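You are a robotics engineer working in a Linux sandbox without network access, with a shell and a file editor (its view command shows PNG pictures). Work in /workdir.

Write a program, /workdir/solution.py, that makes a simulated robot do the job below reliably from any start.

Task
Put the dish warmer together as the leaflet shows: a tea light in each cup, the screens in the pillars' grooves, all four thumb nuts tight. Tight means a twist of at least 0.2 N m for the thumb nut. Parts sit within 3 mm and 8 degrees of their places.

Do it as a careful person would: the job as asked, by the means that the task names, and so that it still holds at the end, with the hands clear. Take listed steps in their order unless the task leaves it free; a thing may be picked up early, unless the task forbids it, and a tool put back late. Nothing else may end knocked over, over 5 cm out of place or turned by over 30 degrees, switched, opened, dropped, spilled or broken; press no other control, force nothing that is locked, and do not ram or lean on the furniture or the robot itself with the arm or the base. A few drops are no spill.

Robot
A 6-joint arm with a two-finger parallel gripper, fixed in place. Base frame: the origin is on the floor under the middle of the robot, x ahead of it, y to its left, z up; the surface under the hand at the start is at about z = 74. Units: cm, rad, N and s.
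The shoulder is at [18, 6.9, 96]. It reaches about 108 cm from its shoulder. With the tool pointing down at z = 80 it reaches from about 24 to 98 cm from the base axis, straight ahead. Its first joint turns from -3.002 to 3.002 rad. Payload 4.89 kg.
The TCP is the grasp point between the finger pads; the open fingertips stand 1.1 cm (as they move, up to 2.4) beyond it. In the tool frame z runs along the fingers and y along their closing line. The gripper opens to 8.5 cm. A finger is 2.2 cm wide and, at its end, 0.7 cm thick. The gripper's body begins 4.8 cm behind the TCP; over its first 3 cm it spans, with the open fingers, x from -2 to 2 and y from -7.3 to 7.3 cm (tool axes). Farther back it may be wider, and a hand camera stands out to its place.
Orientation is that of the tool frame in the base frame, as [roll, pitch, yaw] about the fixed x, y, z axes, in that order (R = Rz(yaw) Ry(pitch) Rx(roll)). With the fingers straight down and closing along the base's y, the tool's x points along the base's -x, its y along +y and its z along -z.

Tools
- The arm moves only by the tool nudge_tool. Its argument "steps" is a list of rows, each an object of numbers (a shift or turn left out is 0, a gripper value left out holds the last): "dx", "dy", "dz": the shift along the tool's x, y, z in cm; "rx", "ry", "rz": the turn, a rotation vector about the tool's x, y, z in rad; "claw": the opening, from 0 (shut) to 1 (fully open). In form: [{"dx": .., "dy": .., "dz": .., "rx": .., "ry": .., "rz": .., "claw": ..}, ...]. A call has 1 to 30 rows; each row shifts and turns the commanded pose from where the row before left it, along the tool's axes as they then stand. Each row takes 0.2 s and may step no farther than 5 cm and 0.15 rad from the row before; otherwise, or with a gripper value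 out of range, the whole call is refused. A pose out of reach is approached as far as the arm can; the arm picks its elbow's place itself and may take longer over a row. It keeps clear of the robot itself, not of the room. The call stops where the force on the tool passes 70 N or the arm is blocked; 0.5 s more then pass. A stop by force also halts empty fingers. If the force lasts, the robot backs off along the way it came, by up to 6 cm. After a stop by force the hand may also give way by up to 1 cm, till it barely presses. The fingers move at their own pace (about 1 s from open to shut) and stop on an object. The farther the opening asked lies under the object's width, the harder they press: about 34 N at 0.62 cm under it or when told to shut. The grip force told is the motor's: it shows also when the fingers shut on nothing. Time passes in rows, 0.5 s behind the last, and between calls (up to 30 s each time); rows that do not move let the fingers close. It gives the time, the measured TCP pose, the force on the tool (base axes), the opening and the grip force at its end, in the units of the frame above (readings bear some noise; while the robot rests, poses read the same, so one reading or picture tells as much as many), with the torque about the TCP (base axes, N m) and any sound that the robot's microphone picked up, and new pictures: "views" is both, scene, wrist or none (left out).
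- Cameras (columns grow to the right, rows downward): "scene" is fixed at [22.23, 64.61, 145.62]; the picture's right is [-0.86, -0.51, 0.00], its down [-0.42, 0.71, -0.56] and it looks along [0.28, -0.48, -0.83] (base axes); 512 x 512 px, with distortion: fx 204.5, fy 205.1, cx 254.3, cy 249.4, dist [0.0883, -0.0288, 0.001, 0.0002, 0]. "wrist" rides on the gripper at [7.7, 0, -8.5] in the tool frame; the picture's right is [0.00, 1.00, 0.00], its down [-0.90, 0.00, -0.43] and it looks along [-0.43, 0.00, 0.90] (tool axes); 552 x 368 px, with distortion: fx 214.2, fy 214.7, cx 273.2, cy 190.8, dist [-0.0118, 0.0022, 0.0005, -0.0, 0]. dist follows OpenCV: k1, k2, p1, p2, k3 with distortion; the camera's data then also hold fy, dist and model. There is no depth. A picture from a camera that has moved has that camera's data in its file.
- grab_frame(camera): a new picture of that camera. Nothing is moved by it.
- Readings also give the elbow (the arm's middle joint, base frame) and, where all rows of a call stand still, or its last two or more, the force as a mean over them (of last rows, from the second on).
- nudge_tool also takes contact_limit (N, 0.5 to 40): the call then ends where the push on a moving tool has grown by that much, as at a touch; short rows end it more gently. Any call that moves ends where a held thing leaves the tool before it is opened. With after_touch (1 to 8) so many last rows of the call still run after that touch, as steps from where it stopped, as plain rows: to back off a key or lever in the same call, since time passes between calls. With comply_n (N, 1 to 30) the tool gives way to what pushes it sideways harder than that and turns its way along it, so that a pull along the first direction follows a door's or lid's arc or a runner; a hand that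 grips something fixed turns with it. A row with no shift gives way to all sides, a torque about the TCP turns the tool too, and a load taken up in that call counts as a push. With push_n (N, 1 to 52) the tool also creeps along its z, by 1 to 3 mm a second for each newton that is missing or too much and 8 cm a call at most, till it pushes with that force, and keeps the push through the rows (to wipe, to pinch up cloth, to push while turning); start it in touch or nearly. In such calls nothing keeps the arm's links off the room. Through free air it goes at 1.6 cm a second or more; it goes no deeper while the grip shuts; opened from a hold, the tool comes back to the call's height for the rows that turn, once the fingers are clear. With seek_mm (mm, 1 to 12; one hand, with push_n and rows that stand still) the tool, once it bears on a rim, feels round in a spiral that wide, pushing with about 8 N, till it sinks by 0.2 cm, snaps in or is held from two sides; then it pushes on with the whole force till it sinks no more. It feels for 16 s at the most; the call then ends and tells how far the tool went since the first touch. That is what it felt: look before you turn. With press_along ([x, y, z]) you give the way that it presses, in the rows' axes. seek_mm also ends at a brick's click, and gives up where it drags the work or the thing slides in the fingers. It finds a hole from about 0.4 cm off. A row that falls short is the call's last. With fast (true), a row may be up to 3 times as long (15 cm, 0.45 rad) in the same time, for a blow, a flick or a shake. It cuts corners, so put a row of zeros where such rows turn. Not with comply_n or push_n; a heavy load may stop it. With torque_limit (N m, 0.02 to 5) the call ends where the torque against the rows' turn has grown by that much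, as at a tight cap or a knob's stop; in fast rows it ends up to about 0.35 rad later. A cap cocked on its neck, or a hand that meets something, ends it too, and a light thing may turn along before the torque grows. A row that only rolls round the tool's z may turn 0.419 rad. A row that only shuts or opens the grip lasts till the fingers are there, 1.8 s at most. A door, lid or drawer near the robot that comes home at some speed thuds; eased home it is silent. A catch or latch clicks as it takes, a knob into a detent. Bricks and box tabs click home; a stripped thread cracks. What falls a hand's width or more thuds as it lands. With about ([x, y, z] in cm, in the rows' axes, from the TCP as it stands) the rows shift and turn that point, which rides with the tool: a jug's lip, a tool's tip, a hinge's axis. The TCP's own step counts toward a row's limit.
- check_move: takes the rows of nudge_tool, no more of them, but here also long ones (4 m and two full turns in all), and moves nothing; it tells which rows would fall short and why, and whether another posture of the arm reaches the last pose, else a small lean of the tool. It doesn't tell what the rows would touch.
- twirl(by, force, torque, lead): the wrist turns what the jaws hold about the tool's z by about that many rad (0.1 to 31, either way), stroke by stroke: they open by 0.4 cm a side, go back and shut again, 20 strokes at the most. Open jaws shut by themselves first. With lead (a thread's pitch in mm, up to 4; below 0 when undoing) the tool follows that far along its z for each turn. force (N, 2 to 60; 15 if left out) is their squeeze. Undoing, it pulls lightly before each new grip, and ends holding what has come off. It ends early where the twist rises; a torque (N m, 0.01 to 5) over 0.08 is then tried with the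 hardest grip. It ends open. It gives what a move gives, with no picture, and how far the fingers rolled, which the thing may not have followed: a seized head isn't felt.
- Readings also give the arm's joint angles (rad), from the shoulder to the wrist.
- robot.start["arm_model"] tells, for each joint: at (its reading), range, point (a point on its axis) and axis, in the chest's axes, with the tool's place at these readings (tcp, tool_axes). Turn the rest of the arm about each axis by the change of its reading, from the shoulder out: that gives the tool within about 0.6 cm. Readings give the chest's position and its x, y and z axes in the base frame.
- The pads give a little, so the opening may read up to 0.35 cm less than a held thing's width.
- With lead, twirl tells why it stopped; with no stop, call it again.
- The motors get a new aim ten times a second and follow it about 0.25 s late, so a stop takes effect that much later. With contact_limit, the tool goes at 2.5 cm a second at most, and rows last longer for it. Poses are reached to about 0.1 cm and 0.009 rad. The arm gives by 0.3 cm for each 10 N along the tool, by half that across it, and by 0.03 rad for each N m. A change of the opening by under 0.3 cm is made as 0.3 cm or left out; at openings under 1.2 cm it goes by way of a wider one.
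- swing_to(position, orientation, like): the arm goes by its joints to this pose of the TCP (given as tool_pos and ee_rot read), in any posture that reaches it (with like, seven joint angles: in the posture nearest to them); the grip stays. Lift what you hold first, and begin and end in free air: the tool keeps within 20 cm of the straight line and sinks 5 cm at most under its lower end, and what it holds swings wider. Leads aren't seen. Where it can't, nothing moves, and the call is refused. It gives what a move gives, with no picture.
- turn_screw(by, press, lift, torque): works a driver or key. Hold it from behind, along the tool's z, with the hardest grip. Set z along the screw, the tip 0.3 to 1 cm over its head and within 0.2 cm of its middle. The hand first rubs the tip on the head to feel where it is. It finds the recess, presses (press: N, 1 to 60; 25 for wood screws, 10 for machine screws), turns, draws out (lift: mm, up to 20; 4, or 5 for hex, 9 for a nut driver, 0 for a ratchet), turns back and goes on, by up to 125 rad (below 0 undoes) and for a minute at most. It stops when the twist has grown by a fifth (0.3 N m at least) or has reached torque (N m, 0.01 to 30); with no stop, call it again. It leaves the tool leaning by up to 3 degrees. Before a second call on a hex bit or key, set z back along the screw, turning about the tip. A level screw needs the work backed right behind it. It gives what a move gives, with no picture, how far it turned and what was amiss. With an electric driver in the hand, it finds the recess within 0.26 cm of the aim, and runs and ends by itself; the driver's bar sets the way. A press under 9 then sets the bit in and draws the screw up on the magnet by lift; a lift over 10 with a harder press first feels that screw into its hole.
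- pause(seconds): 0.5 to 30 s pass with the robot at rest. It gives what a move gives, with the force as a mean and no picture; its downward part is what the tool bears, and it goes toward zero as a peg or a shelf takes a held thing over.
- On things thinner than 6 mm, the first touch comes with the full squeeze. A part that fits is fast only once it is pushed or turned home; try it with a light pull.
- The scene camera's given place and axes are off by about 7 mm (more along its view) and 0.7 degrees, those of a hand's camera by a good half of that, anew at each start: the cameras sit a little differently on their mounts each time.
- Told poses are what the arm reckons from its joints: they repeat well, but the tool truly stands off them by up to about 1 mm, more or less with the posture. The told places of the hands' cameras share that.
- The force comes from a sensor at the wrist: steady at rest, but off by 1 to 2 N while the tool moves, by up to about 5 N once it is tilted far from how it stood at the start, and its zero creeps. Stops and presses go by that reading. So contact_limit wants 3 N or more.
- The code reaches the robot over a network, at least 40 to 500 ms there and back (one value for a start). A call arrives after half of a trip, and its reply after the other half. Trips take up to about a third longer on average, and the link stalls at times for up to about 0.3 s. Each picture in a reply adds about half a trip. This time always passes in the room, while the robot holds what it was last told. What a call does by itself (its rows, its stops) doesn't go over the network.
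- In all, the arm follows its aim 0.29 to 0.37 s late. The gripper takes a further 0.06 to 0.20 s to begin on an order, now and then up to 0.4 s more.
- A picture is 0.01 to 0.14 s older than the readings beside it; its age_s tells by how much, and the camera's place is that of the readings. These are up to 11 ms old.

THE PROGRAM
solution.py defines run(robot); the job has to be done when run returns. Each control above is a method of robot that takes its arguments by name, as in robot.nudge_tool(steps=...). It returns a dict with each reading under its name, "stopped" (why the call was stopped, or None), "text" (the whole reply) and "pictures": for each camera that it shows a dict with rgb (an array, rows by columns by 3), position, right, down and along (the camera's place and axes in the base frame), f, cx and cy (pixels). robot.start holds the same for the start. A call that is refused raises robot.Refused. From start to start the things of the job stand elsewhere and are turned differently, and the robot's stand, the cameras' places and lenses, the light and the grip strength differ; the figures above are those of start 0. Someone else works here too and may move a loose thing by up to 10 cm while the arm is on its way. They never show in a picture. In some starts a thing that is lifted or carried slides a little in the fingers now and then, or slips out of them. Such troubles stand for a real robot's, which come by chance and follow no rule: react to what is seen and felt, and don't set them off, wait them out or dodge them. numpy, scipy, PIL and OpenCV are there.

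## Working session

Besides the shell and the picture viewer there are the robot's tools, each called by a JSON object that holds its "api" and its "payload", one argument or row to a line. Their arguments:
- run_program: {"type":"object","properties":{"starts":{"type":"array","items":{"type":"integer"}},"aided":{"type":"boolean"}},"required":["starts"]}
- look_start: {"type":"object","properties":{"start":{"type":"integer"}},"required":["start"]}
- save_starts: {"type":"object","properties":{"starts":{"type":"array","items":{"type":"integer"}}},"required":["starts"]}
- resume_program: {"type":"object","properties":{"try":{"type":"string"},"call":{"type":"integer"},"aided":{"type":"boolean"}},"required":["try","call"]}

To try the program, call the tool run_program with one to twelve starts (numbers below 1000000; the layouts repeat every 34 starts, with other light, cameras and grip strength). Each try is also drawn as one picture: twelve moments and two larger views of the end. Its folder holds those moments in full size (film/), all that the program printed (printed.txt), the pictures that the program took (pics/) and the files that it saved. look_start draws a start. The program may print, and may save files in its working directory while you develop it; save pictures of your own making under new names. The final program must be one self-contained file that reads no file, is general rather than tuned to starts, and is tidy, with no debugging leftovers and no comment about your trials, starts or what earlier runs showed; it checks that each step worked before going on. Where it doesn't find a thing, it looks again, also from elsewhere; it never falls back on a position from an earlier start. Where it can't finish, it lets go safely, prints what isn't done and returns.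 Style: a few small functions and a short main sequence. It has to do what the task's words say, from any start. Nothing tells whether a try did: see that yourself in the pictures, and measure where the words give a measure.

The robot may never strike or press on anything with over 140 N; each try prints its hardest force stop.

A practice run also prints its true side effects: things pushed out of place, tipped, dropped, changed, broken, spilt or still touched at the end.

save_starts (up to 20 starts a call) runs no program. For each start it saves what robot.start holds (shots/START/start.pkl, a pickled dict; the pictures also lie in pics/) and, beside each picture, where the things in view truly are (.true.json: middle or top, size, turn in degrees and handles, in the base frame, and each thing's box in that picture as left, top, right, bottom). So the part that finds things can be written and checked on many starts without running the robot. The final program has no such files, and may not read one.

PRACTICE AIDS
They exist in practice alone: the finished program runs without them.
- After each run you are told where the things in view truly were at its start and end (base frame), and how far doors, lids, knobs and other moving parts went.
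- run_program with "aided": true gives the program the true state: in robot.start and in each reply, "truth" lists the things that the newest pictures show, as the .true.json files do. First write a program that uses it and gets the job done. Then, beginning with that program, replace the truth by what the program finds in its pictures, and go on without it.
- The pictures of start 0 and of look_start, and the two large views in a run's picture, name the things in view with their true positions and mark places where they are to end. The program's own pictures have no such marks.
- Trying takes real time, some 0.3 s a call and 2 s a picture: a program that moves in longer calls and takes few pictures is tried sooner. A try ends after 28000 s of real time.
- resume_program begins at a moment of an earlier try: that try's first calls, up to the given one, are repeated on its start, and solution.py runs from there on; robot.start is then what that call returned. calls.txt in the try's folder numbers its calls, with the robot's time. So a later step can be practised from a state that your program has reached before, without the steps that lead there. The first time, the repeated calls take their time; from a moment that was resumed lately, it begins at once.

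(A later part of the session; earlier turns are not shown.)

```bash
cd /workdir && cat dev/src/d_view.py dev/src/e_find.py
```

```text
# ---------------------------------------------------------------- pictures

def ramp(value, zero, one):
    return np.clip((value - zero) / (one - zero), 0, 1)


def sample(image, pixels):
    flat = np.asarray(pixels, np.float32).reshape(-1, pixels.shape[-2], 2)
    found = cv2.remap(image, flat, None, cv2.INTER_LINEAR)
    return found.reshape(pixels.shape[:-1] + image.shape[2:])


def colour_masks(log, clear):
    """How well each pixel matches each colour, judged against the pale blue of the table."""
    def shades(image):
        return image[..., 0] - image[..., 2], image[..., 1] - image[..., ::2].mean(-1), image.mean(-1)
    warm, green, light = shades(log)
    blue = (clear > 0) & (abs(warm + 0.3) < 0.24) & (abs(green - 0.03) < 0.1)
    table = np.median(log[blue], axis=0) if blue.sum() > 500 else np.median(log[clear > 0], axis=0) + (-0.1, 0, 0.1)
    warm, green, light = shades(log - table)
    return {"table": ramp(abs(warm), 0.17, 0.1) * ramp(abs(green), 0.12, 0.07),
            "teal": ramp(warm, 0.05, -0.15) * ramp(green, 0.08, 0.18),
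            "pale": ramp(warm, 0.07, 0.16) * ramp(warm, 0.8, 0.6) * ramp(light, -0.5, -0.25),
            "brass": ramp(warm, 0.45, 0.8) * ramp(green, -0.05, 0.08),
            "copper": ramp(warm, 0.7, 1.1) * ramp(green, -0.35, -0.2),
            "red": ramp(warm, 0.7, 1.1) * ramp(green, -0.2, -0.35),
            "dark": ramp(light, -0.3, -0.6) * ramp(warm, 0.12, 0.22) * ramp(warm, 1.0, 0.8)}


def edge_field(log):
    """The strength of the edge at each pixel, as a vector at twice the angle of its normal."""
    slope = (cv2.Sobel(log, cv2.CV_32F, 1, 0) + 1j * cv2.Sobel(log, cv2.CV_32F, 0, 1)) / 8
    doubled = (slope * slope).mean(2)
    doubled /= abs(doubled) + 0.03 ** 2
    return np.dstack([doubled.real, doubled.imag]).astype(np.float32)


class View:
    """A picture of the wrist camera. mount is the camera's true pose relative to the told one."""

    def __init__(self, picture, tool, opening, mount):
        self.picture, self.tool = picture, tool
        self.told = pose(picture["position"])
        self.told[:3, :3] = Rotation.from_matrix(np.c_[picture["right"], picture["down"], picture["along"]]).as_matrix()
        self.camera = self.told @ mount
        rgb = picture["rgb"].astype(np.float32)
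        self.light = (rgb / 255) ** 2.2
        self.clear = np.zeros(rgb.shape[:2], np.float32)
        self.clear[3:-3, 3:-3] = 1
        for box in hand_boxes(opening)[:7]:
            corners = self.project(carry(tool, list(itertools.product(*box.T))))
            cv2.fillConvexPoly(self.clear, cv2.convexHull(corners.round().astype(np.int32)), 0)
        log = np.log(cv2.GaussianBlur(rgb, (0, 0), 0.8) + 6)
        self.masks, self.field = colour_masks(log, self.clear), edge_field(log)

    def project(self, points, camera=None):
        local = carry(inverse(self.camera if camera is None else camera), points)
        x, y = (local[..., i] / np.maximum(local[..., 2], 0.01) for i in (0, 1))
        k1, k2, p1, p2, k3 = self.picture["dist"]
        r = np.minimum(x * x + y * y, 4)
        radial = 1 + r * (k1 + r * (k2 + r * k3))
        bent = np.stack([x * radial + 2 * p1 * x * y + p2 * (r + 2 * x * x),
                         y * radial + 2 * p2 * x * y + p1 * (r + 2 * y * y)], -1)
        return bent * (self.picture["f"], self.picture["fy"]) + (self.picture["cx"] - 0.5, self.picture["cy"] - 0.5)

    def hidden(self, points, things):
        """Which points lie behind a block of one of the things."""
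        covered = np.zeros(len(points), bool)
        for thing in things:
            to_part = inverse(thing.pose)
            start = carry(to_part, points)[:, None]
            ray = carry(to_part, self.camera[:3, 3]) - start + 1e-9
            low, high = ((thing.kind.blocks[:, i] + inset - start) / ray for i, inset in ((0, 0.04), (1, -0.04)))
            enter, leave = np.minimum(low, high).max(2), np.maximum(low, high).min(2)
            covered |= ((enter < leave) & (leave > 0) & (enter < 1)).any(1)
        return covered

    def outline(self, thing):
        """Points on the edges that face the camera, each with a second point a little along its edge.
        Edges at the thing's foot are lost in the shadow there."""
        edges = thing.kind.edges
        eye = carry(inverse(thing.pose), self.camera[:3, 3]) - edges[:, :3]
        first, second = ((eye * edges[:, i:i + 3]).sum(1) > 0 for i in (6, 9))
        edges = edges[(first != second) | (first & second & (edges[:, 12] > 0))]
        pairs = carry(thing.pose, np.stack([edges[:, :3], edges[:, :3] + 0.01 * edges[:, 3:6]], 1))
        return pairs[thing.held | (pairs[:, 0, 2] > thing.floor + 0.4)]

    def edges(self, thing, others=()):
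        """The edge samples of the thing and its riders in this picture: points, their normals in
        the picture, and the share of them that nothing else covers."""
        pairs = np.vstack([self.outline(thing), *(self.outline(rider)[::3] for rider in thing.riders)])
        pairs = pairs[~self.hidden(pairs[:, 0], [thing, *thing.riders])]
        points, pixels = pairs[:, 0], self.project(pairs)
        tangents = pixels[:, 1] - pixels[:, 0]
        normals = tangents[:, ::-1] * (1, -1) / (np.linalg.norm(tangents, axis=1, keepdims=True) + 1e-9)
        shown = (sample(self.clear, pixels[:, 0]) > 0.9) & ~self.hidden(points, others)
        return points[shown], normals[shown], shown.mean()

    def nearest_edges(self, pixels, normals, reach):
        """For each pixel, how far along its normal the likeliest edge lies, and that edge's contrast."""
        steps = np.arange(-reach - 1, reach + 1.01, 0.25)
        lines = pixels[:, None] + steps[:, None] * normals[:, None]
        along = (normals[:, ::-1] * (1, -1))[:, None]
        profile = sum(sample(self.light, lines + k * along) for k in (-1, 0, 1)) / 3
        profile = cv2.GaussianBlur(profile, (5, 1), 1.2)
        slope = np.linalg.norm(profile[:, 4:] - profile[:, :-4], axis=2)
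        contrast = (slope / (np.linalg.norm(profile[:, 2:-2], axis=2) + 0.03))[:, 1:-1]
        before, here, after = slope[:, :-2], slope[:, 1:-1], slope[:, 2:]
        contrast = contrast * ((here >= after) & (here > before))
        offsets = steps[3:-3] + 0.125 * (after - before) / np.maximum(2 * here - before - after, 1e-6)
        best = np.arange(len(pixels)), np.argmax(contrast * np.exp(-(steps[3:-3] / reach) ** 2), axis=1)
        return np.clip(offsets[best], -reach, reach), contrast[best]


def nudged(frame, change):
    """The motion that shifts and turns by change, in the axes of frame."""
    return frame @ pose(change[:3], change[3:]) @ inverse(frame)


def fit(thing, views, frame, doubt, others=(), mount_doubt=(0,) * 6, reaches=(3, 2, 1.5)):
    """Moves the thing so that its edges lie on those in the pictures. doubt is how far it may shift
    and turn in the axes of frame. With mount_doubt the camera's mount is corrected too."""
    doubt = np.r_[doubt, mount_doubt]
    probes = np.diag(doubt)[doubt > 0] * 1e-3
    start, cameras, total = thing.pose, [view.camera for view in views], np.zeros(len(probes))
    for reach in reaches:
        found = []
        for view in views:
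            points, normals, _ = view.edges(thing, others)
            if len(points):
                pixels = view.project(points)
                moves = [view.project(carry(nudged(frame, p[:6]), points), view.camera @ pose(p[6:9], p[9:])) - pixels
                         for p in probes]
                found.append(np.c_[(*view.nearest_edges(pixels, normals, reach), (moves * normals).sum(2).T * 1e3)])
        if not found:
            return
        found = np.vstack(found)
        offsets, contrast, slopes = found[:, 0], found[:, 1], found[:, 2:]
        step = np.zeros(len(probes))
        for width in np.geomspace(reach, 0.5, 6):
            weights = ramp(contrast, 0.03, 0.2) / (1 + ((offsets - slopes @ step) / width) ** 2) ** 2 / 0.5 ** 2
            step = np.linalg.solve(slopes.T * weights @ slopes + np.eye(len(step)), slopes.T * weights @ offsets - total)
        total += step
        change = total @ probes * 1e3
        thing.pose = nudged(frame, change[:6]) @ start
        for view, camera in zip(views, cameras):
            view.camera = camera @ pose(change[6:9], change[9:])


# ---------------------------------------------------------------- finding parts in a picture

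CELL = 0.3


def footprint(thing):
    """The thing's outline from above, as a picture centred on its middle."""
    half = int(np.linalg.norm(thing.kind.size) / 2 / CELL) + 5
    shape = np.zeros((2 * half + 1,) * 2, np.uint8)
    for box in thing.kind.blocks:
        corners = (carry(thing.pose, list(itertools.product(*box.T))) - thing.middle)[:, :2] / CELL + half
        cv2.fillConvexPoly(shape, cv2.convexHull(corners.round().astype(np.int32)), 1)
    return shape


def guesses(view, kind, rest, centre, span):
    """Poses within span of centre, and resting at its height, at which the picture has the kind's
    colour in the kind's outline, each with how well it does, the best first."""
    steps = np.arange(-span - kind.size.max() / 2, span + kind.size.max() / 2, CELL)
    cells = np.dstack([*np.meshgrid(centre[0] + steps, centre[1] + steps), np.zeros((len(steps),) * 2)])
    levels = [view.project(cells + (centre[2] + z) * UP) for z in rest.levels]
    clear = np.min([sample(view.clear, pixels) for pixels in levels], axis=0)
    colour = np.min([sample(view.masks[kind.colour], pixels) for pixels in levels], axis=0) * clear
    if colour.sum() < 10:
        return []
    things, scores = [Thing(kind, upright(0, 0, centre[2], yaw) @ rest.pose) for yaw in rest.yaws], []
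    for thing in things:
        inside = footprint(thing)
        around = cv2.dilate(inside, np.ones((7, 7))) - cv2.dilate(inside, np.ones((3, 3)))
        within, without = (cv2.filter2D(colour, -1, part / part.sum(), borderType=0)
                           / np.maximum(cv2.filter2D(clear, -1, part / part.sum(), borderType=0), 0.6)
                           for part in (inside, around))
        scores.append(within - without)
    score, which = np.max(scores, axis=0), np.argmax(scores, axis=0)
    peaks = np.argwhere((score > 0.2) & (score == cv2.dilate(score, np.ones((9, 9)))))
    peaks = sorted(map(tuple, peaks), key=lambda peak: -score[peak])[:2 * kind.count + 4]
    return [(shifted(things[which[peak]].pose, (cells[peak] - things[which[peak]].middle) * (1, 1, 0)), score[peak])
            for peak in peaks]


def level_shifts(thing, view, span):
    """A grid of shifts up to span, about a pixel apart."""
    step = np.linalg.norm(thing.middle - view.camera[:3, 3]) / view.picture["f"] * 1.3
    steps = np.linspace(-span, span, 2 * math.ceil(span / step) + 1)
    return np.array(list(itertools.product(steps, steps, [0])))


def sweep(thing, view, shifts, turns=(0,), others=()):
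    """Moves the thing by the one of shifts and the one of turns at which most edges agree."""
    start, frame, best = thing.pose, pose(thing.middle), (-1, thing.pose)
    for turn in turns:
        thing.pose = nudged(frame, (0, 0, 0, 0, 0, turn)) @ start
        points, normals, _ = view.edges(thing, others)
        if len(points):
            points, normals = (rows[::len(points) // 200 + 1] for rows in (points, normals))
            doubled = np.c_[normals[:, 0] ** 2 - normals[:, 1] ** 2, 2 * normals.prod(1)]
            scores = (sample(view.field, view.project(points + shifts[:, None])) * doubled).sum(2).mean(1)
            best = max(best, (scores.max(), shifted(thing.pose, shifts[scores.argmax()])), key=lambda b: b[0])
    thing.pose = best[1]


def support(thing, view, others=()):
    """The share of the thing's visible edges that the picture bears out, and the share visible."""
    points, normals, shown = view.edges(thing, others)
    if len(points) < 8:
        return 0.0, 0.0
    pixels = view.project(points)
    offsets, contrast = view.nearest_edges(pixels, normals, 1.5)
    field = sample(view.field, pixels)
    aligned = np.cos(np.arctan2(field[:, 1], field[:, 0]) - 2 * np.arctan2(normals[:, 1], normals[:, 0]))
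    return (ramp(contrast, 0.03, 0.1) * ramp(abs(offsets), 1.3, 0.7) * ramp(aligned, 0.3, 0.7)).mean(), shown


def evidence(thing, view, others=()):
    """How many more of the thing's edge samples show than a bare half."""
    return (support(thing, view, others)[0] - 0.5) * len(view.edges(thing, others)[0])


def coloured(thing, view, others=()):
    """The share of the kind's colour just inside the thing's visible edges, or just inside those of its top."""
    points = view.edges(thing, others)[0]
    top = points[:, 2] > thing.points[:, 2].max() - 0.1
    if top.sum() < 8:
        return 0.0
    inward = (thing.middle - points) * (1, 1, 0)
    pixels = view.project(points + 0.25 * inward / np.linalg.norm(inward, axis=1, keepdims=True))
    shares = sample(view.masks[thing.kind.colour], pixels)
    return max(shares.mean(), shares[top].mean())


def on_table(thing, view, others=()):
    """The share of table among what the picture shows round the thing."""
    inside = footprint(thing)
    around = cv2.dilate(inside, np.ones((11, 11))) - cv2.dilate(inside, np.ones((9, 9)))
    cells = (np.argwhere(around)[:, ::-1] - len(inside) // 2) * CELL + thing.middle[:2]
    cells = np.c_[cells, np.full(len(cells), TABLE)]
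    pixels = view.project(cells)
    shown = sample(view.clear, pixels) * ~view.hidden(cells, [thing, *others])
    return sample(view.masks["table"], pixels) @ shown / (shown.sum() + 1)


def wrong_way_up(thing, view, others=()):
    """Tells whether the picture clearly shows the thing the other way up than believed.
    A tea light is alike at both ends but for its wick, a dark speck that fades with distance.
    A nut's hub may be lost in shade or glare, so not seeing it proves nothing."""
    if thing.kind is NUT and thing.fallen:
        return False
    if thing.kind is not TEA:
        over = thing.turned_over()
        over.held = thing.held
        return evidence(over, view, others) > evidence(thing, view, others) + 8
    eye = view.camera[:3, 3] - thing.middle
    facing = eye @ thing.pose[:3, 2] / np.linalg.norm(eye)
    grey = cv2.GaussianBlur(view.light.mean(2), (0, 0), 0.6) + 1e-3
    specks = grey / cv2.morphologyEx(grey, cv2.MORPH_CLOSE, np.ones((7, 7)))
    centre = [(x, y, np.sign(facing)) for x, y in itertools.product(np.arange(-0.4, 0.41, 0.05), repeat=2)]
    darkest = sample(specks, view.project(carry(thing.pose, TEA.middle + centre))).min()
    faintest = 0.75 + 0.028 * (np.linalg.norm(eye) - 13)
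    return facing > 0.25 and darkest > faintest or facing < -0.25 and darkest < min(faintest, 0.85)


def settle(thing, view, span, turns, others=()):
    """Finds the exact place of a thing that lies about where it is believed to be."""
    sweep(thing, view, level_shifts(thing, view, span), turns, others)
    fit(thing, [view], pose(thing.middle), (0.5, 0.5, 0, 0, 0, 0.1 * (len(turns) > 1)), others, reaches=(2, 1.5, 1.5))
    return support(thing, view, others)
```

```bash
cd /workdir && cat dev/src/f_bench.py; cat dev/hooks.py dev/off.py dev/lv.py dev/mkres.py dev/chaos.py
```

```text
# ---------------------------------------------------------------- the table and what is on it

GROUND = np.dstack([*np.meshgrid(np.arange(150.0), np.arange(-125.0, 125)), np.full((250, 150), TABLE)])
CARRY_HEIGHT = 11.0


def at_ground(chart, points):
    return sample(chart.astype(np.float32), np.atleast_2d(points)[:, :2] - GROUND[0, 0, :2])


def slant(camera, points):
    ray = points - camera[:3, 3]
    return np.linalg.norm(ray[..., :2], axis=-1) / -ray[..., 2]


class Bench:
    """The arm, the things that it has seen, and charts of where it has seen bare table and paper.
    Mirages are sightings of fallen parts that came to nothing."""

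    def __init__(self, robot):
        self.robot, self.arm, self.mount, self.calibrated = robot, Arm(robot), np.eye(4), False
        self.things, self.held, self.grip = [], None, None
        self.strayed, self.mirages, self.troubles = set(), [], 0
        self.seen, self.bare, self.white = np.zeros((3, *GROUND.shape[:2]), np.float32)

    def of(self, kind):
        return [thing for thing in self.things if thing.kind is kind]

    @property
    def base(self):
        return self.of(BASE)[0]

    def seated(self, kind):
        return [thing for thing in self.base.riders if thing.kind is kind]

    def loose(self, kind):
        return [thing for thing in self.of(kind) if thing.seat is None]

    def missing(self, kind):
        return len(self.of(kind)) < kind.count

    def forget(self, thing):
        """Gives a part up as gone; from now on, parts of its kind may lie any way up."""
        self.things.remove(thing)
        self.strayed.add(thing.kind)
        self.mirages += [thing] * (thing.fallen and not thing.held)

    def release(self):
        """Notes that the hand has left its part where it is."""
        if self.held:
            self.held.pose, self.held.held, self.held = self.arm.tool @ self.grip, False, None

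    def others(self, *left_out):
        riders = [rider for thing in left_out if thing for rider in thing.riders]
        return [thing for thing in self.things if thing not in left_out and thing not in riders]

    def cloud(self, *left_out):
        points = [thing.points for thing in self.others(self.held, *left_out)]
        return np.vstack(points + [np.zeros((1, 3))])

    def boxes(self, opening):
        """The boxes of the hand and of what it holds."""
        if not self.held:
            return hand_boxes(opening)
        load = carry(self.grip, self.held.kind.points)
        return np.vstack([hand_boxes(opening), [(load.min(0), load.max(0))]])

    def table(self, with_robot=True):
        """For each cell, how far it lies inside the table as far as seen, or the room round the robot."""
        cells = np.argwhere(cv2.erode(np.uint8(self.bare > 0.7), np.ones((5, 5))))[:, ::-1]
        room = circle(25, *(SHOULDER - GROUND[0, 0])[:2]) if with_robot or not len(cells) else []
        hull = cv2.fillConvexPoly(np.zeros(self.bare.shape, np.uint8), cv2.convexHull(np.int32([*cells, *room])), 1)
        return cv2.distanceTransform(hull, cv2.DIST_L2, 5)

    def view(self):
        pictures = self.arm.reply.get("pictures") or self.robot.grab_frame(camera="wrist")["pictures"]
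        if self.held:
            self.held.pose = self.arm.tool @ self.grip
        return View(pictures["wrist"], self.arm.tool, self.arm.opening, self.mount)

    def routes(self, goal, boxes):
        """Ways to goal, the plainest first: straight, or up, across and down."""
        def aloft(tool, height, radius):
            inward = max(0, math.dist(tool[:2, 3], SHOULDER[:2]) - radius) * heading(azimuth(tool[:3, 3]))
            return shifted(tool, max(0, TABLE + height - lowest(tool, boxes)) * UP - inward)
        if apart(self.arm.aim, goal) < 10 and clearance(self.arm.aim, boxes, self.cloud()) > 0.5:
            yield [goal]
        for height, radius in itertools.product((CARRY_HEIGHT, 16, 22, 29), (120, 86, 80, 68)):
            first, last = (aloft(tool, height, radius) for tool in (self.arm.aim, goal))
            yield [first, last, goal]
            way = straight_way(first, last)
            middle = way[len(way) // 2]
            middle[:2, 3] = (SHOULDER + 50 * heading(azimuth(middle[:3, 3])))[:2]
            yield [first, middle, last, goal]

    def travel(self, goal, opening=None):
        """Takes the hand to goal by a clear way, and returns the picture from there."""
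        now, then = self.boxes(self.arm.opening), self.boxes(opening or self.arm.opening)
        cloud = self.cloud()
        wanted = 0.8 * min(2, clearance(self.arm.aim, now, cloud), clearance(goal, then, cloud))
        for route in self.routes(goal, np.vstack([now, then])):
            legs = [straight_way(a, b, 2)[1:] for a, b in zip([self.arm.aim] + route, route)]
            if all(clearance(tool, now if leg is legs[0] else then, cloud) >= max(wanted, 0)
                   for leg in legs for tool in leg):
                for i, tool in enumerate(route):
                    if tool is goal or not np.allclose(tool, self.arm.aim, atol=0.05) and not np.allclose(tool, goal):
                        self.arm.move(tool, opening if i or tool is goal else None, look=tool is goal)
                return self.view()
        raise Trouble("there is no clear way for the hand")


def chart(bench, view):
    pixels = view.project(GROUND)
    shown = sample(view.clear, pixels) * (slant(view.camera, GROUND) < 1.5)
    bench.seen += shown
    bench.bare += shown * sample(view.masks["table"], pixels)
    bench.white += shown * sample(view.masks["pale"], pixels)


def follow(bench, view, target=None):
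    """Corrects the places of the loose parts that the picture shows well, and forgets those that are gone."""
    for thing in bench.others(bench.held):
        kind, before, others = thing.kind, thing.pose, bench.others(thing)
        in_view = not thing.fallen and slant(view.camera, thing.middle) < 1.0
        if thing.seat is None and kind in KINDS[1:] and (thing is target or in_view):
            if view.edges(thing, others)[2] > (0.2 if thing is target else 0.7):
                turns = (0, -0.04, 0.04) if kind.period or abs(thing.up[2]) < 0.5 else (0,)
                if settle(thing, view, 1.0 + kind.large, turns, others)[0] < thing.sure - 0.25:
                    thing.pose = before
                    if thing is target or not kind.large:
                        bench.forget(thing)


def plausible(bench, view, thing, likeness, taken):
    """Tells whether a guess is worth a closer check. One of a fallen part has to meet more."""
    if thing.fallen:
        taken = taken + bench.of(RACK)
        if likeness < (0.62 if thing.kind.colour == "pale" else 0.42) or at_ground(bench.table(False), thing.middle) < 0.5:
            return False
    return slant(view.camera, thing.middle) < 1.2 and all(other.gap(thing.middle) > 0.8 for other in taken)


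def sightings(bench, view, kind, centre, span, others):
    """Parts of this kind that the picture shows on the table round centre where none of the others is, the surest first."""
    strayed, found = kind in bench.strayed and [other.kind for other in others].count(kind) < kind.count, []
    for rest in RESTS[kind][:None if strayed else 1]:
        taken = [other for other in others if other.kind in KINDS]
        for guess, likeness in guesses(view, kind, rest, (*centre[:2], TABLE), span):
            thing = Thing(kind, guess)
            if plausible(bench, view, thing, likeness, taken):
                taken += [thing] * kind.large
                score, shown = settle(thing, view, 1.5 if kind.large else 1.0, rest.turns, others)
                lenient = strayed and not thing.fallen
                if ((score > thing.sure - 0.1 * lenient or kind.large and likeness > 0.68) and shown > 0.65
                        and on_table(thing, view, others) > (0.1 if kind is SCREEN else 0.3 if lenient else 0.5)):
                    found.append(thing)
    return sorted(found, key=lambda thing: -evidence(thing, view, others))


def spots_on_base(bench, view, kind, centre, span):
    """Parts of this kind on the base round centre, by their colour alone, for they may lean; the likeliest first."""
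    alike, eye = [other for other in bench.things if other.kind.colour == kind.colour], view.camera[:3, 3]
    options = [(likeness + 0.1 * (rest is RESTS[kind][0]), Thing(kind, guess), rest) for rest in RESTS[kind]
               for guess, likeness in guesses(view, kind, rest, centre, span)]
    for likeness, thing, rest in sorted(options, key=lambda option: -option[0]):
        behind = eye + (thing.middle - eye) * (eye[2] - TABLE) / (eye[2] - thing.middle[2])
        if (likeness > 0.55 and slant(view.camera, thing.middle) < 1.0 and bench.base.gap(thing.middle) < 0.8
                and not view.hidden(behind[None], alike)[0]):
            settle(thing, view, 0.4, rest.turns, bench.things)
            yield thing


def identify(bench, view, target):
    """Sees from close by how a part lies that may have fallen."""
    others = bench.others(target)
    for thing in sightings(bench, view, target.kind, target.middle, 3, others)[:1]:
        if target.gap(thing.middle) < 3:
            agrees = thing.pose[:3, 2] @ target.pose[:3, 2] > -0.5
            target.pose = (thing if agrees else thing.turned_over()).pose
    if wrong_way_up(target, view, others):
        target.pose = target.turned_over().pose


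def notice(bench, view, target=None):
    """Brings what is known of the table up to date with a picture."""
    if target and target.kind in bench.strayed and not target.kind.large:
        identify(bench, view, target)
    follow(bench, view, target)
    for kind in KINDS:
        if bench.missing(kind) or not kind.large:
            for thing in sightings(bench, view, kind, view.tool[:3, 3], 40 if bench.missing(kind) else 10, bench.things):
                if all(other.gap(thing.middle) > 0.5 for other in bench.of(kind) + bench.mirages * thing.fallen):
                    bench.things.append(thing)
    screens = bench.loose(SCREEN)
    if len(screens) == 2 and apart(screens[0].pose, screens[1].pose) < 6:
        rack = upright(*(screens[0].middle + screens[1].middle)[:2] / 2, TABLE, yaw_of(screens[0].pose))
        bench.things = bench.others(*bench.of(RACK)) + [Thing(RACK, rack)]


def viewpoints(bench):
    """Poses high over the table, clear of its walls."""
    inside = bench.table()
    for radius, angle, lean in itertools.product((38, 50, 62, 74, 84), np.arange(-1.6, 1.7, 0.16), (-0.25, 0, 0.25)):
        tool = hand_pose((SHOULDER + radius * heading(angle)) * (1, 1, 0) + 104 * UP, angle, lean * heading(angle))
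        if reachable(tool) and at_ground(inside, [tool[:3, 3], *posture(tool)[3]]).min() > 13:
            yield tool


def survey(bench, looks=25):
    """Looks down on the table, round the known parts first and ever more steeply.
    After each look it yields whether it has covered their surroundings."""
    view, cells = bench.view(), GROUND[::3, ::3]
    clear, on_hand = cv2.erode(view.clear, np.ones((25, 25))), inverse(view.tool) @ view.camera

    def slants(tool):
        steep = slant(tool @ on_hand, cells)
        return np.where((sample(clear, view.project(cells, tool @ on_hand)) > 0.5) & (steep < 1.0), steep, 3.0)

    best = slants(view.tool)
    for _ in range(looks):
        chart(bench, view)
        notice(bench, view)
        gaps = [thing.gap(cells) for thing in bench.things if thing.kind in KINDS]
        wanted = np.exp(-(np.min(gaps, axis=0) / 22) ** 2) + 0.02 if gaps else 1
        wanted *= ((bench.table() > 0) | (bench.seen < 0.5))[::3, ::3]
        gains = [(np.sum(wanted * np.maximum(best - slants(tool), 0)), tool) for tool in viewpoints(bench)]
        if not gains:
            raise Trouble("the camera shows no table")
        gain, tool = max(gains, key=lambda option: option[0] / (150 + apart(option[1], view.tool)))
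        yield np.sum(wanted * (best - slants(tool) > 1.5)) < 15
        view = bench.travel(tool, FULL_OPENING)
        best = np.minimum(best, slants(tool))


def find_leaflet(bench):
    """Finds the leaflet's stand by its lower margin, which has table before it and at both ends."""
    paper = (bench.white - bench.bare) / np.maximum(bench.seen, 1)
    offsets = np.dstack([*np.meshgrid(*[np.arange(-28.0, 29)] * 2), np.zeros((57, 57))])
    options = []
    for yaw in azimuth(bench.base.middle) + np.arange(-1.3, 1.3, 0.03):
        x, y = offsets @ heading(yaw), abs(offsets @ heading(yaw + math.pi / 2))
        margin, front, ends = (part / part.sum() for part in (
            (abs(x - 2) < 2) & (y < 21), (abs(x + 2) < 2) & (y < 21), (abs(x - 1.5) < 1.5) & (abs(y - 24) < 3)))
        score = cv2.filter2D(paper, -1, margin - front - 0.5 * ends) * (bench.base.gap(GROUND) < 30)
        options.append((score.max(), upright(*GROUND.reshape(-1, 3)[score.argmax()], yaw)))
    score, place = max(options, key=lambda option: option[0])
    if score > 1:
        bench.things.append(Thing(LEAFLET, place))


def over(bench, place, yaw, height, lean=0.0, aside=0.0):
    """Yields the pose, if there is one, from which the camera faces a place on the table."""
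    place = (*place[:2], TABLE + height) + (3 - 22 * lean) * heading(yaw) + aside * heading(yaw + math.pi / 2)
    tools = [hand_pose(place - back * heading(azimuth(place)), yaw, lean * heading(yaw)) for back in range(0, 25, 3)]
    boxes, cloud = bench.boxes(bench.arm.opening), bench.cloud()
    yield from itertools.islice((tool for tool in tools if clearance(tool, boxes, cloud) > 2), 1)


def look_below(bench):
    """Looks from higher up at the table under the hand."""
    for tool in over(bench, bench.arm.aim[:3, 3], yaw_and_lean(bench.arm.aim)[0], 20):
        notice(bench, bench.travel(tool, FULL_OPENING))


def look_down_on(bench, thing):
    """Finds a part on the base anew from straight above, where its place does not depend on its height."""
    yaw = azimuth(thing.middle) + 1.5 * (bench.troubles % 3 - 1)
    for tool in over(bench, thing.middle + 4.7 * heading(yaw), yaw, thing.floor - TABLE + 15):
        view = bench.travel(tool, FULL_OPENING)
        spots = spots_on_base(bench, view, thing.kind, (*thing.middle[:2], thing.floor), 2)
        return next((spot for spot in spots if apart(spot.pose, thing.pose) < 4), None)


def calibrate(bench):
    """Finds how the camera truly sits on the hand, from views of the base from all sides."""
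    base, ahead = bench.base, azimuth(bench.base.middle)
    spots = ((0, 29), (0, 22, 0, 9), (0, 22, 0, -9), (-1.3, 18), (-2.6, 22), (-2.6, 14), (0, 16, 0.3), (0, 14), (1.3, 18), (2.6, 22))
    views = [bench.travel(tool, FULL_OPENING) for turn, *rest in spots for tool in over(bench, base.middle, ahead + turn, *rest)]
    others = bench.others(base)
    for view in views[:1]:
        sweep(base, view, level_shifts(base, view, 2.5), (0, -0.04, 0.04), others)
    for reaches in ((10, 8, 6, 4, 3), (3, 2, 1.5, 1.5)):
        fit(base, views, base.pose, (1, 1, 0, 0, 0, 0.05), others, (0.5, 0.5, 0.5, 0.01, 0.01, 0.01), reaches)
    if len(views) < 5 or np.mean([support(base, view, others)[0] for view in views]) < 0.55:
        raise Trouble("the views of the base do not agree")
    bench.mount, bench.calibrated, bench.strayed = inverse(views[0].told) @ views[0].camera, True, set()
    for view in views[:3]:
        notice(bench, view)


def get_bearings(bench):
    bench.things = []
    for covered in survey(bench):
        if covered and not any(map(bench.missing, KINDS)):
            break
    if not bench.of(BASE):
        raise Trouble("the base was not found")
    find_leaflet(bench)
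    calibrate(bench)




# ================================================================ development only
import pickle as _pk, time as _time, builtins as _bi, traceback as _tb
class Spy:
    def __init__(s, robot):
        s._r = robot; s.start = robot.start; s.Refused = robot.Refused; s.last = robot.start; s.n = 0; s.log = []; s.bench = None; s.truth = []
        s._keep(robot.start, 'start', {})
    def _keep(s, o, name, kw):
        if 'tool_pos' in o: s.last = o
        if o.get('truth'): s.truth = o['truth']
        e = {k: v for k, v in o.items() if k not in ('pictures', 'arm_model')}; e.update(n=s.n, call=name, kw=kw)
        e['stack'] = [f.name for f in _tb.extract_stack()[:-2] if f.name in globals() and f.name not in ('run', '_run')]
        if o.get('pictures') and 'wrist' in o['pictures']:
            e['pic'] = {k: v for k, v in o['pictures']['wrist'].items() if k != 'rgb'}
            e['state'] = {k: s.last[k] for k in ('tool_pos', 'ee_rot', 'gripper_width', 'clock')}
            e['png'] = cv2.imencode('.png', o['pictures']['wrist']['rgb'])[1]
            if s.bench: e['world'] = world(s.bench)
        s.log.append(e)
    def __getattr__(s, name):
        f = getattr(s._r, name)
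        def call(**kw):
            if s.n > 900: raise SystemError('call cap')
            o = f(**kw); s.n += 1; s._keep(o, name, kw); return o
        return call
def world(b):
    return dict(things=[(t.kind.name, t.pose.copy(), t.seat, t.held) for t in b.things], mount=b.mount, grip=b.grip, homes=[t.home for t in b.things], strayed=[k.name for k in b.strayed])
SPY = None
_LINES = []
def print(*a):
    line = f'[{SPY.n}] ' + ' '.join(map(str, a)); _LINES.append(line)
    if not str(a[0]).startswith(' '): _bi.print(line)
_init = Bench.__init__
def _spy_init(self, robot):
    _init(self, robot); SPY.bench = self
Bench.__init__ = _spy_init
_lower = lower
def lower(bench, goal, height, touch=None):
    r = _lower(bench, goal, height, touch)
    if touch: print('    lower', bench.held.kind.name, round(height, 2), '->', round(height_over(bench, goal), 2), r, bench.arm.reply['contact_force'], bench.arm.reply['ft_torque'])
    return r
_check_held = check_held
def check_held(bench, view):
    g = bench.grip.copy()
    try: _check_held(bench, view)
    finally: print('    held', (bench.grip[:3, 3] - g[:3, 3]).round(2), turn_of(bench.grip @ inverse(g)).round(3), np.round(support(bench.held, view), 2), 'at', bench.grip[:3, 3].round(2))
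_check_screen = check_screen
def check_screen(bench, view):
    g = bench.grip.copy()
    try: _check_screen(bench, view)
    finally: print('    screen', (bench.grip[:3, 3] - g[:3, 3]).round(2), turn_of(bench.grip @ inverse(g)).round(3), np.round(support(bench.held, view), 2), 'at', bench.grip[:3, 3].round(2))
_fetch = fetch
def fetch(bench, thing):
    print('fetch', thing.kind.name, thing.middle.round(1), 'up', thing.pose[2, :3].round(1)); _fetch(bench, thing)
_lift_off = lift_off
def lift_off(bench, thing):
    print('lift_off', thing.kind.name, thing.middle.round(1), 'up', thing.pose[2, :3].round(1)); _lift_off(bench, thing)
_fit_base = fit_base
def fit_base(bench, views, *a):
    g = bench.base.pose.copy()
    try: _fit_base(bench, views, *a)
    finally: d = inverse(g) @ bench.base.pose; print('    base', d[:2, 3].round(2), round(yaw_of(d), 4), np.round(support(bench.base, views[0], bench.others(bench.base)), 2))
_sits = sits_right
def sits_right(bench, thing, seat, views):
    r = _sits(bench, thing, seat, views); off = inverse(bench.base.pose @ seat) @ thing.pose
    print('  seat', thing.kind.name, r, off[:3, 3].round(2), turn_of(off).round(3), round(max(support(thing, v, bench.others(thing))[0] for v in views), 2))
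    return r
_free_hand = free_hand
def free_hand(bench, trouble):
    thing = bench.held; at = bench.arm.tool[:3, 3].copy(); st = SPY.log[-1]['stack']
    try: _free_hand(bench, trouble)
    finally:
        if 'left the tool' in str(trouble) and thing:
            SPY.grab_frame(camera='scene')
            nm = {'cup': 'candle cup', 'pillar': 'grooved pillar', 'screen': 'wind screen', 'grate': 'top grate', 'base': 'warmer base'}.get(thing.kind.name, thing.kind.name)
            T = sorted([t for t in SPY.truth if t['name'] == nm], key=lambda t: math.dist(t['centre'][:2], at[:2]))[:2]
            print('DROP', nm, st[-1], 'tool', at.round(1), 'from', thing.home[:2, 3].round(1), 'on base', carry(inverse(bench.base.pose), at).round(1), [(t['centre'], t['tilt']) for t in T[:1]])
def restore(bench, blob):
    import zlib, base64
    w = _pk.loads(zlib.decompress(base64.b64decode(blob))); names = {k.name: k for k in (*KINDS, RACK, LEAFLET)}
    bench.mount, bench.grip, bench.calibrated = w['mount'], w['grip'], True
    bench.seen, bench.bare, bench.white = (w[k].astype(np.float32) / 4 for k in ('seen', 'bare', 'white'))
    for n, p, seat, held in w['things']:
        t = Thing(names[n], p); t.seat, t.held = seat, held; bench.things.append(t)
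        if held: bench.held = t; t.pose = bench.arm.tool @ bench.grip
    for t, p in zip(bench.things, w.get('homes', [])): t.home = p
    bench.strayed = {names[n] for n in w.get('strayed', [])}
    bench.base.riders = [t for t in bench.things if t.seat is not None]
_run = run
def run(robot):
    global SPY
    SPY = Spy(robot); t = _time.process_time()
    try:
        _run(SPY)
    except SystemError: _bi.print('CALL CAP')
    finally:
        b = SPY.bench
        _pk.dump(SPY.log, open('log.pkl', 'wb')); _pk.dump(dict(world(b), seen=b.seen, bare=b.bare, white=b.white), open('state.pkl', 'wb'))
        _bi.print('cpu', round(_time.process_time() - t), 'seated', len(b.base.riders) if b.of(BASE) else 0); open('lines.txt', 'w').write('\n'.join(_LINES) + '\n')
# offline bench at a logged moment
exec(open('/workdir/dev/lv.py').read().split("if __name__")[0])
class FakeRobot:
    Refused=RuntimeError
def bench_at(run,n):
    d=sorted(glob.glob(f'/workdir/runs/{run}*'))[0]; L=pickle.load(open(d+'/log.pkl','rb')); S=pickle.load(open(d+'/state.pkl','rb'))
    r=FakeRobot(); r.start=[e for e in L if e['n']<=n and 'tool_pos' in e][-1]; b=Bench(r)
    w=next((e['world'] for e in L if e['n']>n and 'world' in e),S)
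    b.things=things_of(w,b.arm.tool); b.mount=w['mount']; b.grip=w['grip']; b.held=next((t for t in b.things if t.held),None)
    b.seen,b.bare,b.white=S['seen'],S['bare'],S['white']; b.strayed={KN[k] for k in w.get('strayed',[])}
    b.base.riders=[t for t in b.things if t.seat is not None]; b.L=L
    return b
# lv.py run cols scale [crop] n... : pictures with the believed things drawn in
exec(open('/workdir/dev/dv.py').read())
KN={k.name:k for k in (*KINDS,RACK,LEAFLET)}
def things_of(w,T=None):
    out=[]
    for n,p,seat,held in w['things']:
        t=Thing(KN[n],T@w['grip'] if held and T is not None else p); t.seat=seat; t.held=held; out.append(t)
    return out
if __name__=='__main__':
    run,cols,sc=sys.argv[1],int(sys.argv[2]),float(sys.argv[3]); L=loadlog(run); P=[e for e in L if 'png' in e]; ims=[]; box=(0,0,552,368)
    final=pickle.load(open(sorted(glob.glob(f'/workdir/runs/{run}*'))[0]+'/state.pkl','rb'))
    for a in sys.argv[4:]:
        if ',' in a: box=tuple(map(int,a.split(','))); continue
        lo,hi=map(int,(a.split('-')*2)[:2])
        for i,e in enumerate(P):
            if lo<=e['n']<=hi:
                w=P[i+1]['world'] if i+1<len(P) else final; v=viewof(e,w['mount']); T=[t for t in things_of(w,v.tool) if t.kind in KINDS]
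                im=cv2.resize(v.picture['rgb'][box[1]:box[3],box[0]:box[2],::-1],None,fx=sc,fy=sc,interpolation=cv2.INTER_CUBIC if sc>1 else cv2.INTER_AREA)
                for t in T:
                    for p in v.project(v.edges(t,[o for o in T if o is not t])[0]) if len(v.edges(t,[o for o in T if o is not t])[0]) else []: cv2.circle(im,tuple(((p-box[:2]+.5)*sc-.5).round().astype(int).tolist()),1 if sc>2 else 0,(0,255,0),-1)
                cv2.putText(im,f"{e['n']} {e['stack'][-3] if len(e['stack'])>2 else ''} {(e['stack'] or [''])[-1]}",(5,18),0,0.55,(0,0,255),2); ims.append(im)
    tile(ims,cols)
# mkres.py run call [extra.py]: solution.py that goes on from the world as believed at the first picture after that call
import sys,pickle,glob,zlib,base64,numpy as np,os
d=sorted(glob.glob(f'/workdir/runs/{sys.argv[1]}*'))[0]; n=int(sys.argv[2])
L=pickle.load(open(d+'/log.pkl','rb')); S=pickle.load(open(d+'/state.pkl','rb'))
w=dict(next((e['world'] for e in L if e['n']>n and 'world' in e),S))
prev=[e['world'] for e in L if e['n']<=n and 'world' in e][-1]
if any(t[3] for t in prev['things']) and not any(t[3] for t in w['things']): w=dict(prev)
for k in ('seen','bare','white'): w[k]=np.minimum(S[k]*4,255).astype(np.uint8)
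blob=base64.b64encode(zlib.compress(pickle.dumps(w))).decode()
os.system('/workdir/dev/build.sh')
extra=open(sys.argv[3]).read() if len(sys.argv)>3 else '''
def get_bearings(bench):
    restore(bench, BLOB)
'''
open('/workdir/solution.py','a').write(f'\nBLOB = {blob!r}\n'+extra)

# ---- development only: parts are dropped on purpose, to exercise the recovery
CHAOS = {'thumb nut': 0.8}
LATE = {'cup': 0.7, 'tea light': 0.7, 'pillar': 0.4, 'screen': 0.5, 'grate': 0.5, 'thumb nut': 0.3}
SEED = 0
_rng = None; _dropped = set()
_bring = bring
def bring(bench, seat, entry):
    global _rng
    if _rng is None: _rng = np.random.default_rng(int(abs(bench.base.middle[0]) * 100) + SEED)
    key = (bench.held.kind.name, len(bench.base.riders)); arm = bench.arm
    if key not in _dropped and _rng.random() < CHAOS.get(key[0], 0):
        _dropped.add(key); yaw = yaw_and_lean(arm.aim)[0]
        arm.move(raised(arm.aim, 3), step=1.5)
        for _ in range(20):
            tilt = _rng.uniform(-1, 1) * (0.25 if bench.held.kind.large else 0.7)
            t = hand_pose(arm.aim[:3, 3] + _rng.uniform(5, 9) * UP, yaw, tilt * heading(yaw))
            if clearance(t, bench.boxes(arm.opening), bench.cloud()) > 0.5: break
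        arm.move(t); arm.fingers(arm.opening + 0.8)
        raise Trouble('the held thing left the tool (test)')
    goal = _bring(bench, seat, entry)
    if key not in _dropped and _rng.random() < LATE.get(key[0], 0):
        _dropped.add(key)
        if key[0] in ('cup', 'tea light') and _rng.random() < 0.6: arm.move(shifted(arm.aim, (*_rng.uniform(-2, 2, 2), _rng.uniform(0, 5))))
        arm.fingers(arm.opening + 0.8)
        raise Trouble('the held thing left the tool (late test)')
    _dropped.add(key)
    return goal
_put_down = put_down
def put_down(bench, goal):
    k = bench.held.kind; _put_down(bench, goal)
    nm = {'cup': 'candle cup', 'pillar': 'grooved pillar', 'screen': 'wind screen', 'grate': 'top grate'}.get(k.name, k.name)
    T = sorted([t for t in SPY.truth if t['name'] == nm], key=lambda t: math.dist(t['centre'][:2], goal[:2, 3]))[:1]
    print('put down', k.name, carry(goal, k.middle).round(1), 'tilt', round(math.degrees(math.acos(np.clip(goal[2, 2], -1, 1)))), [(t['centre'], t['tilt']) for t in T])
```

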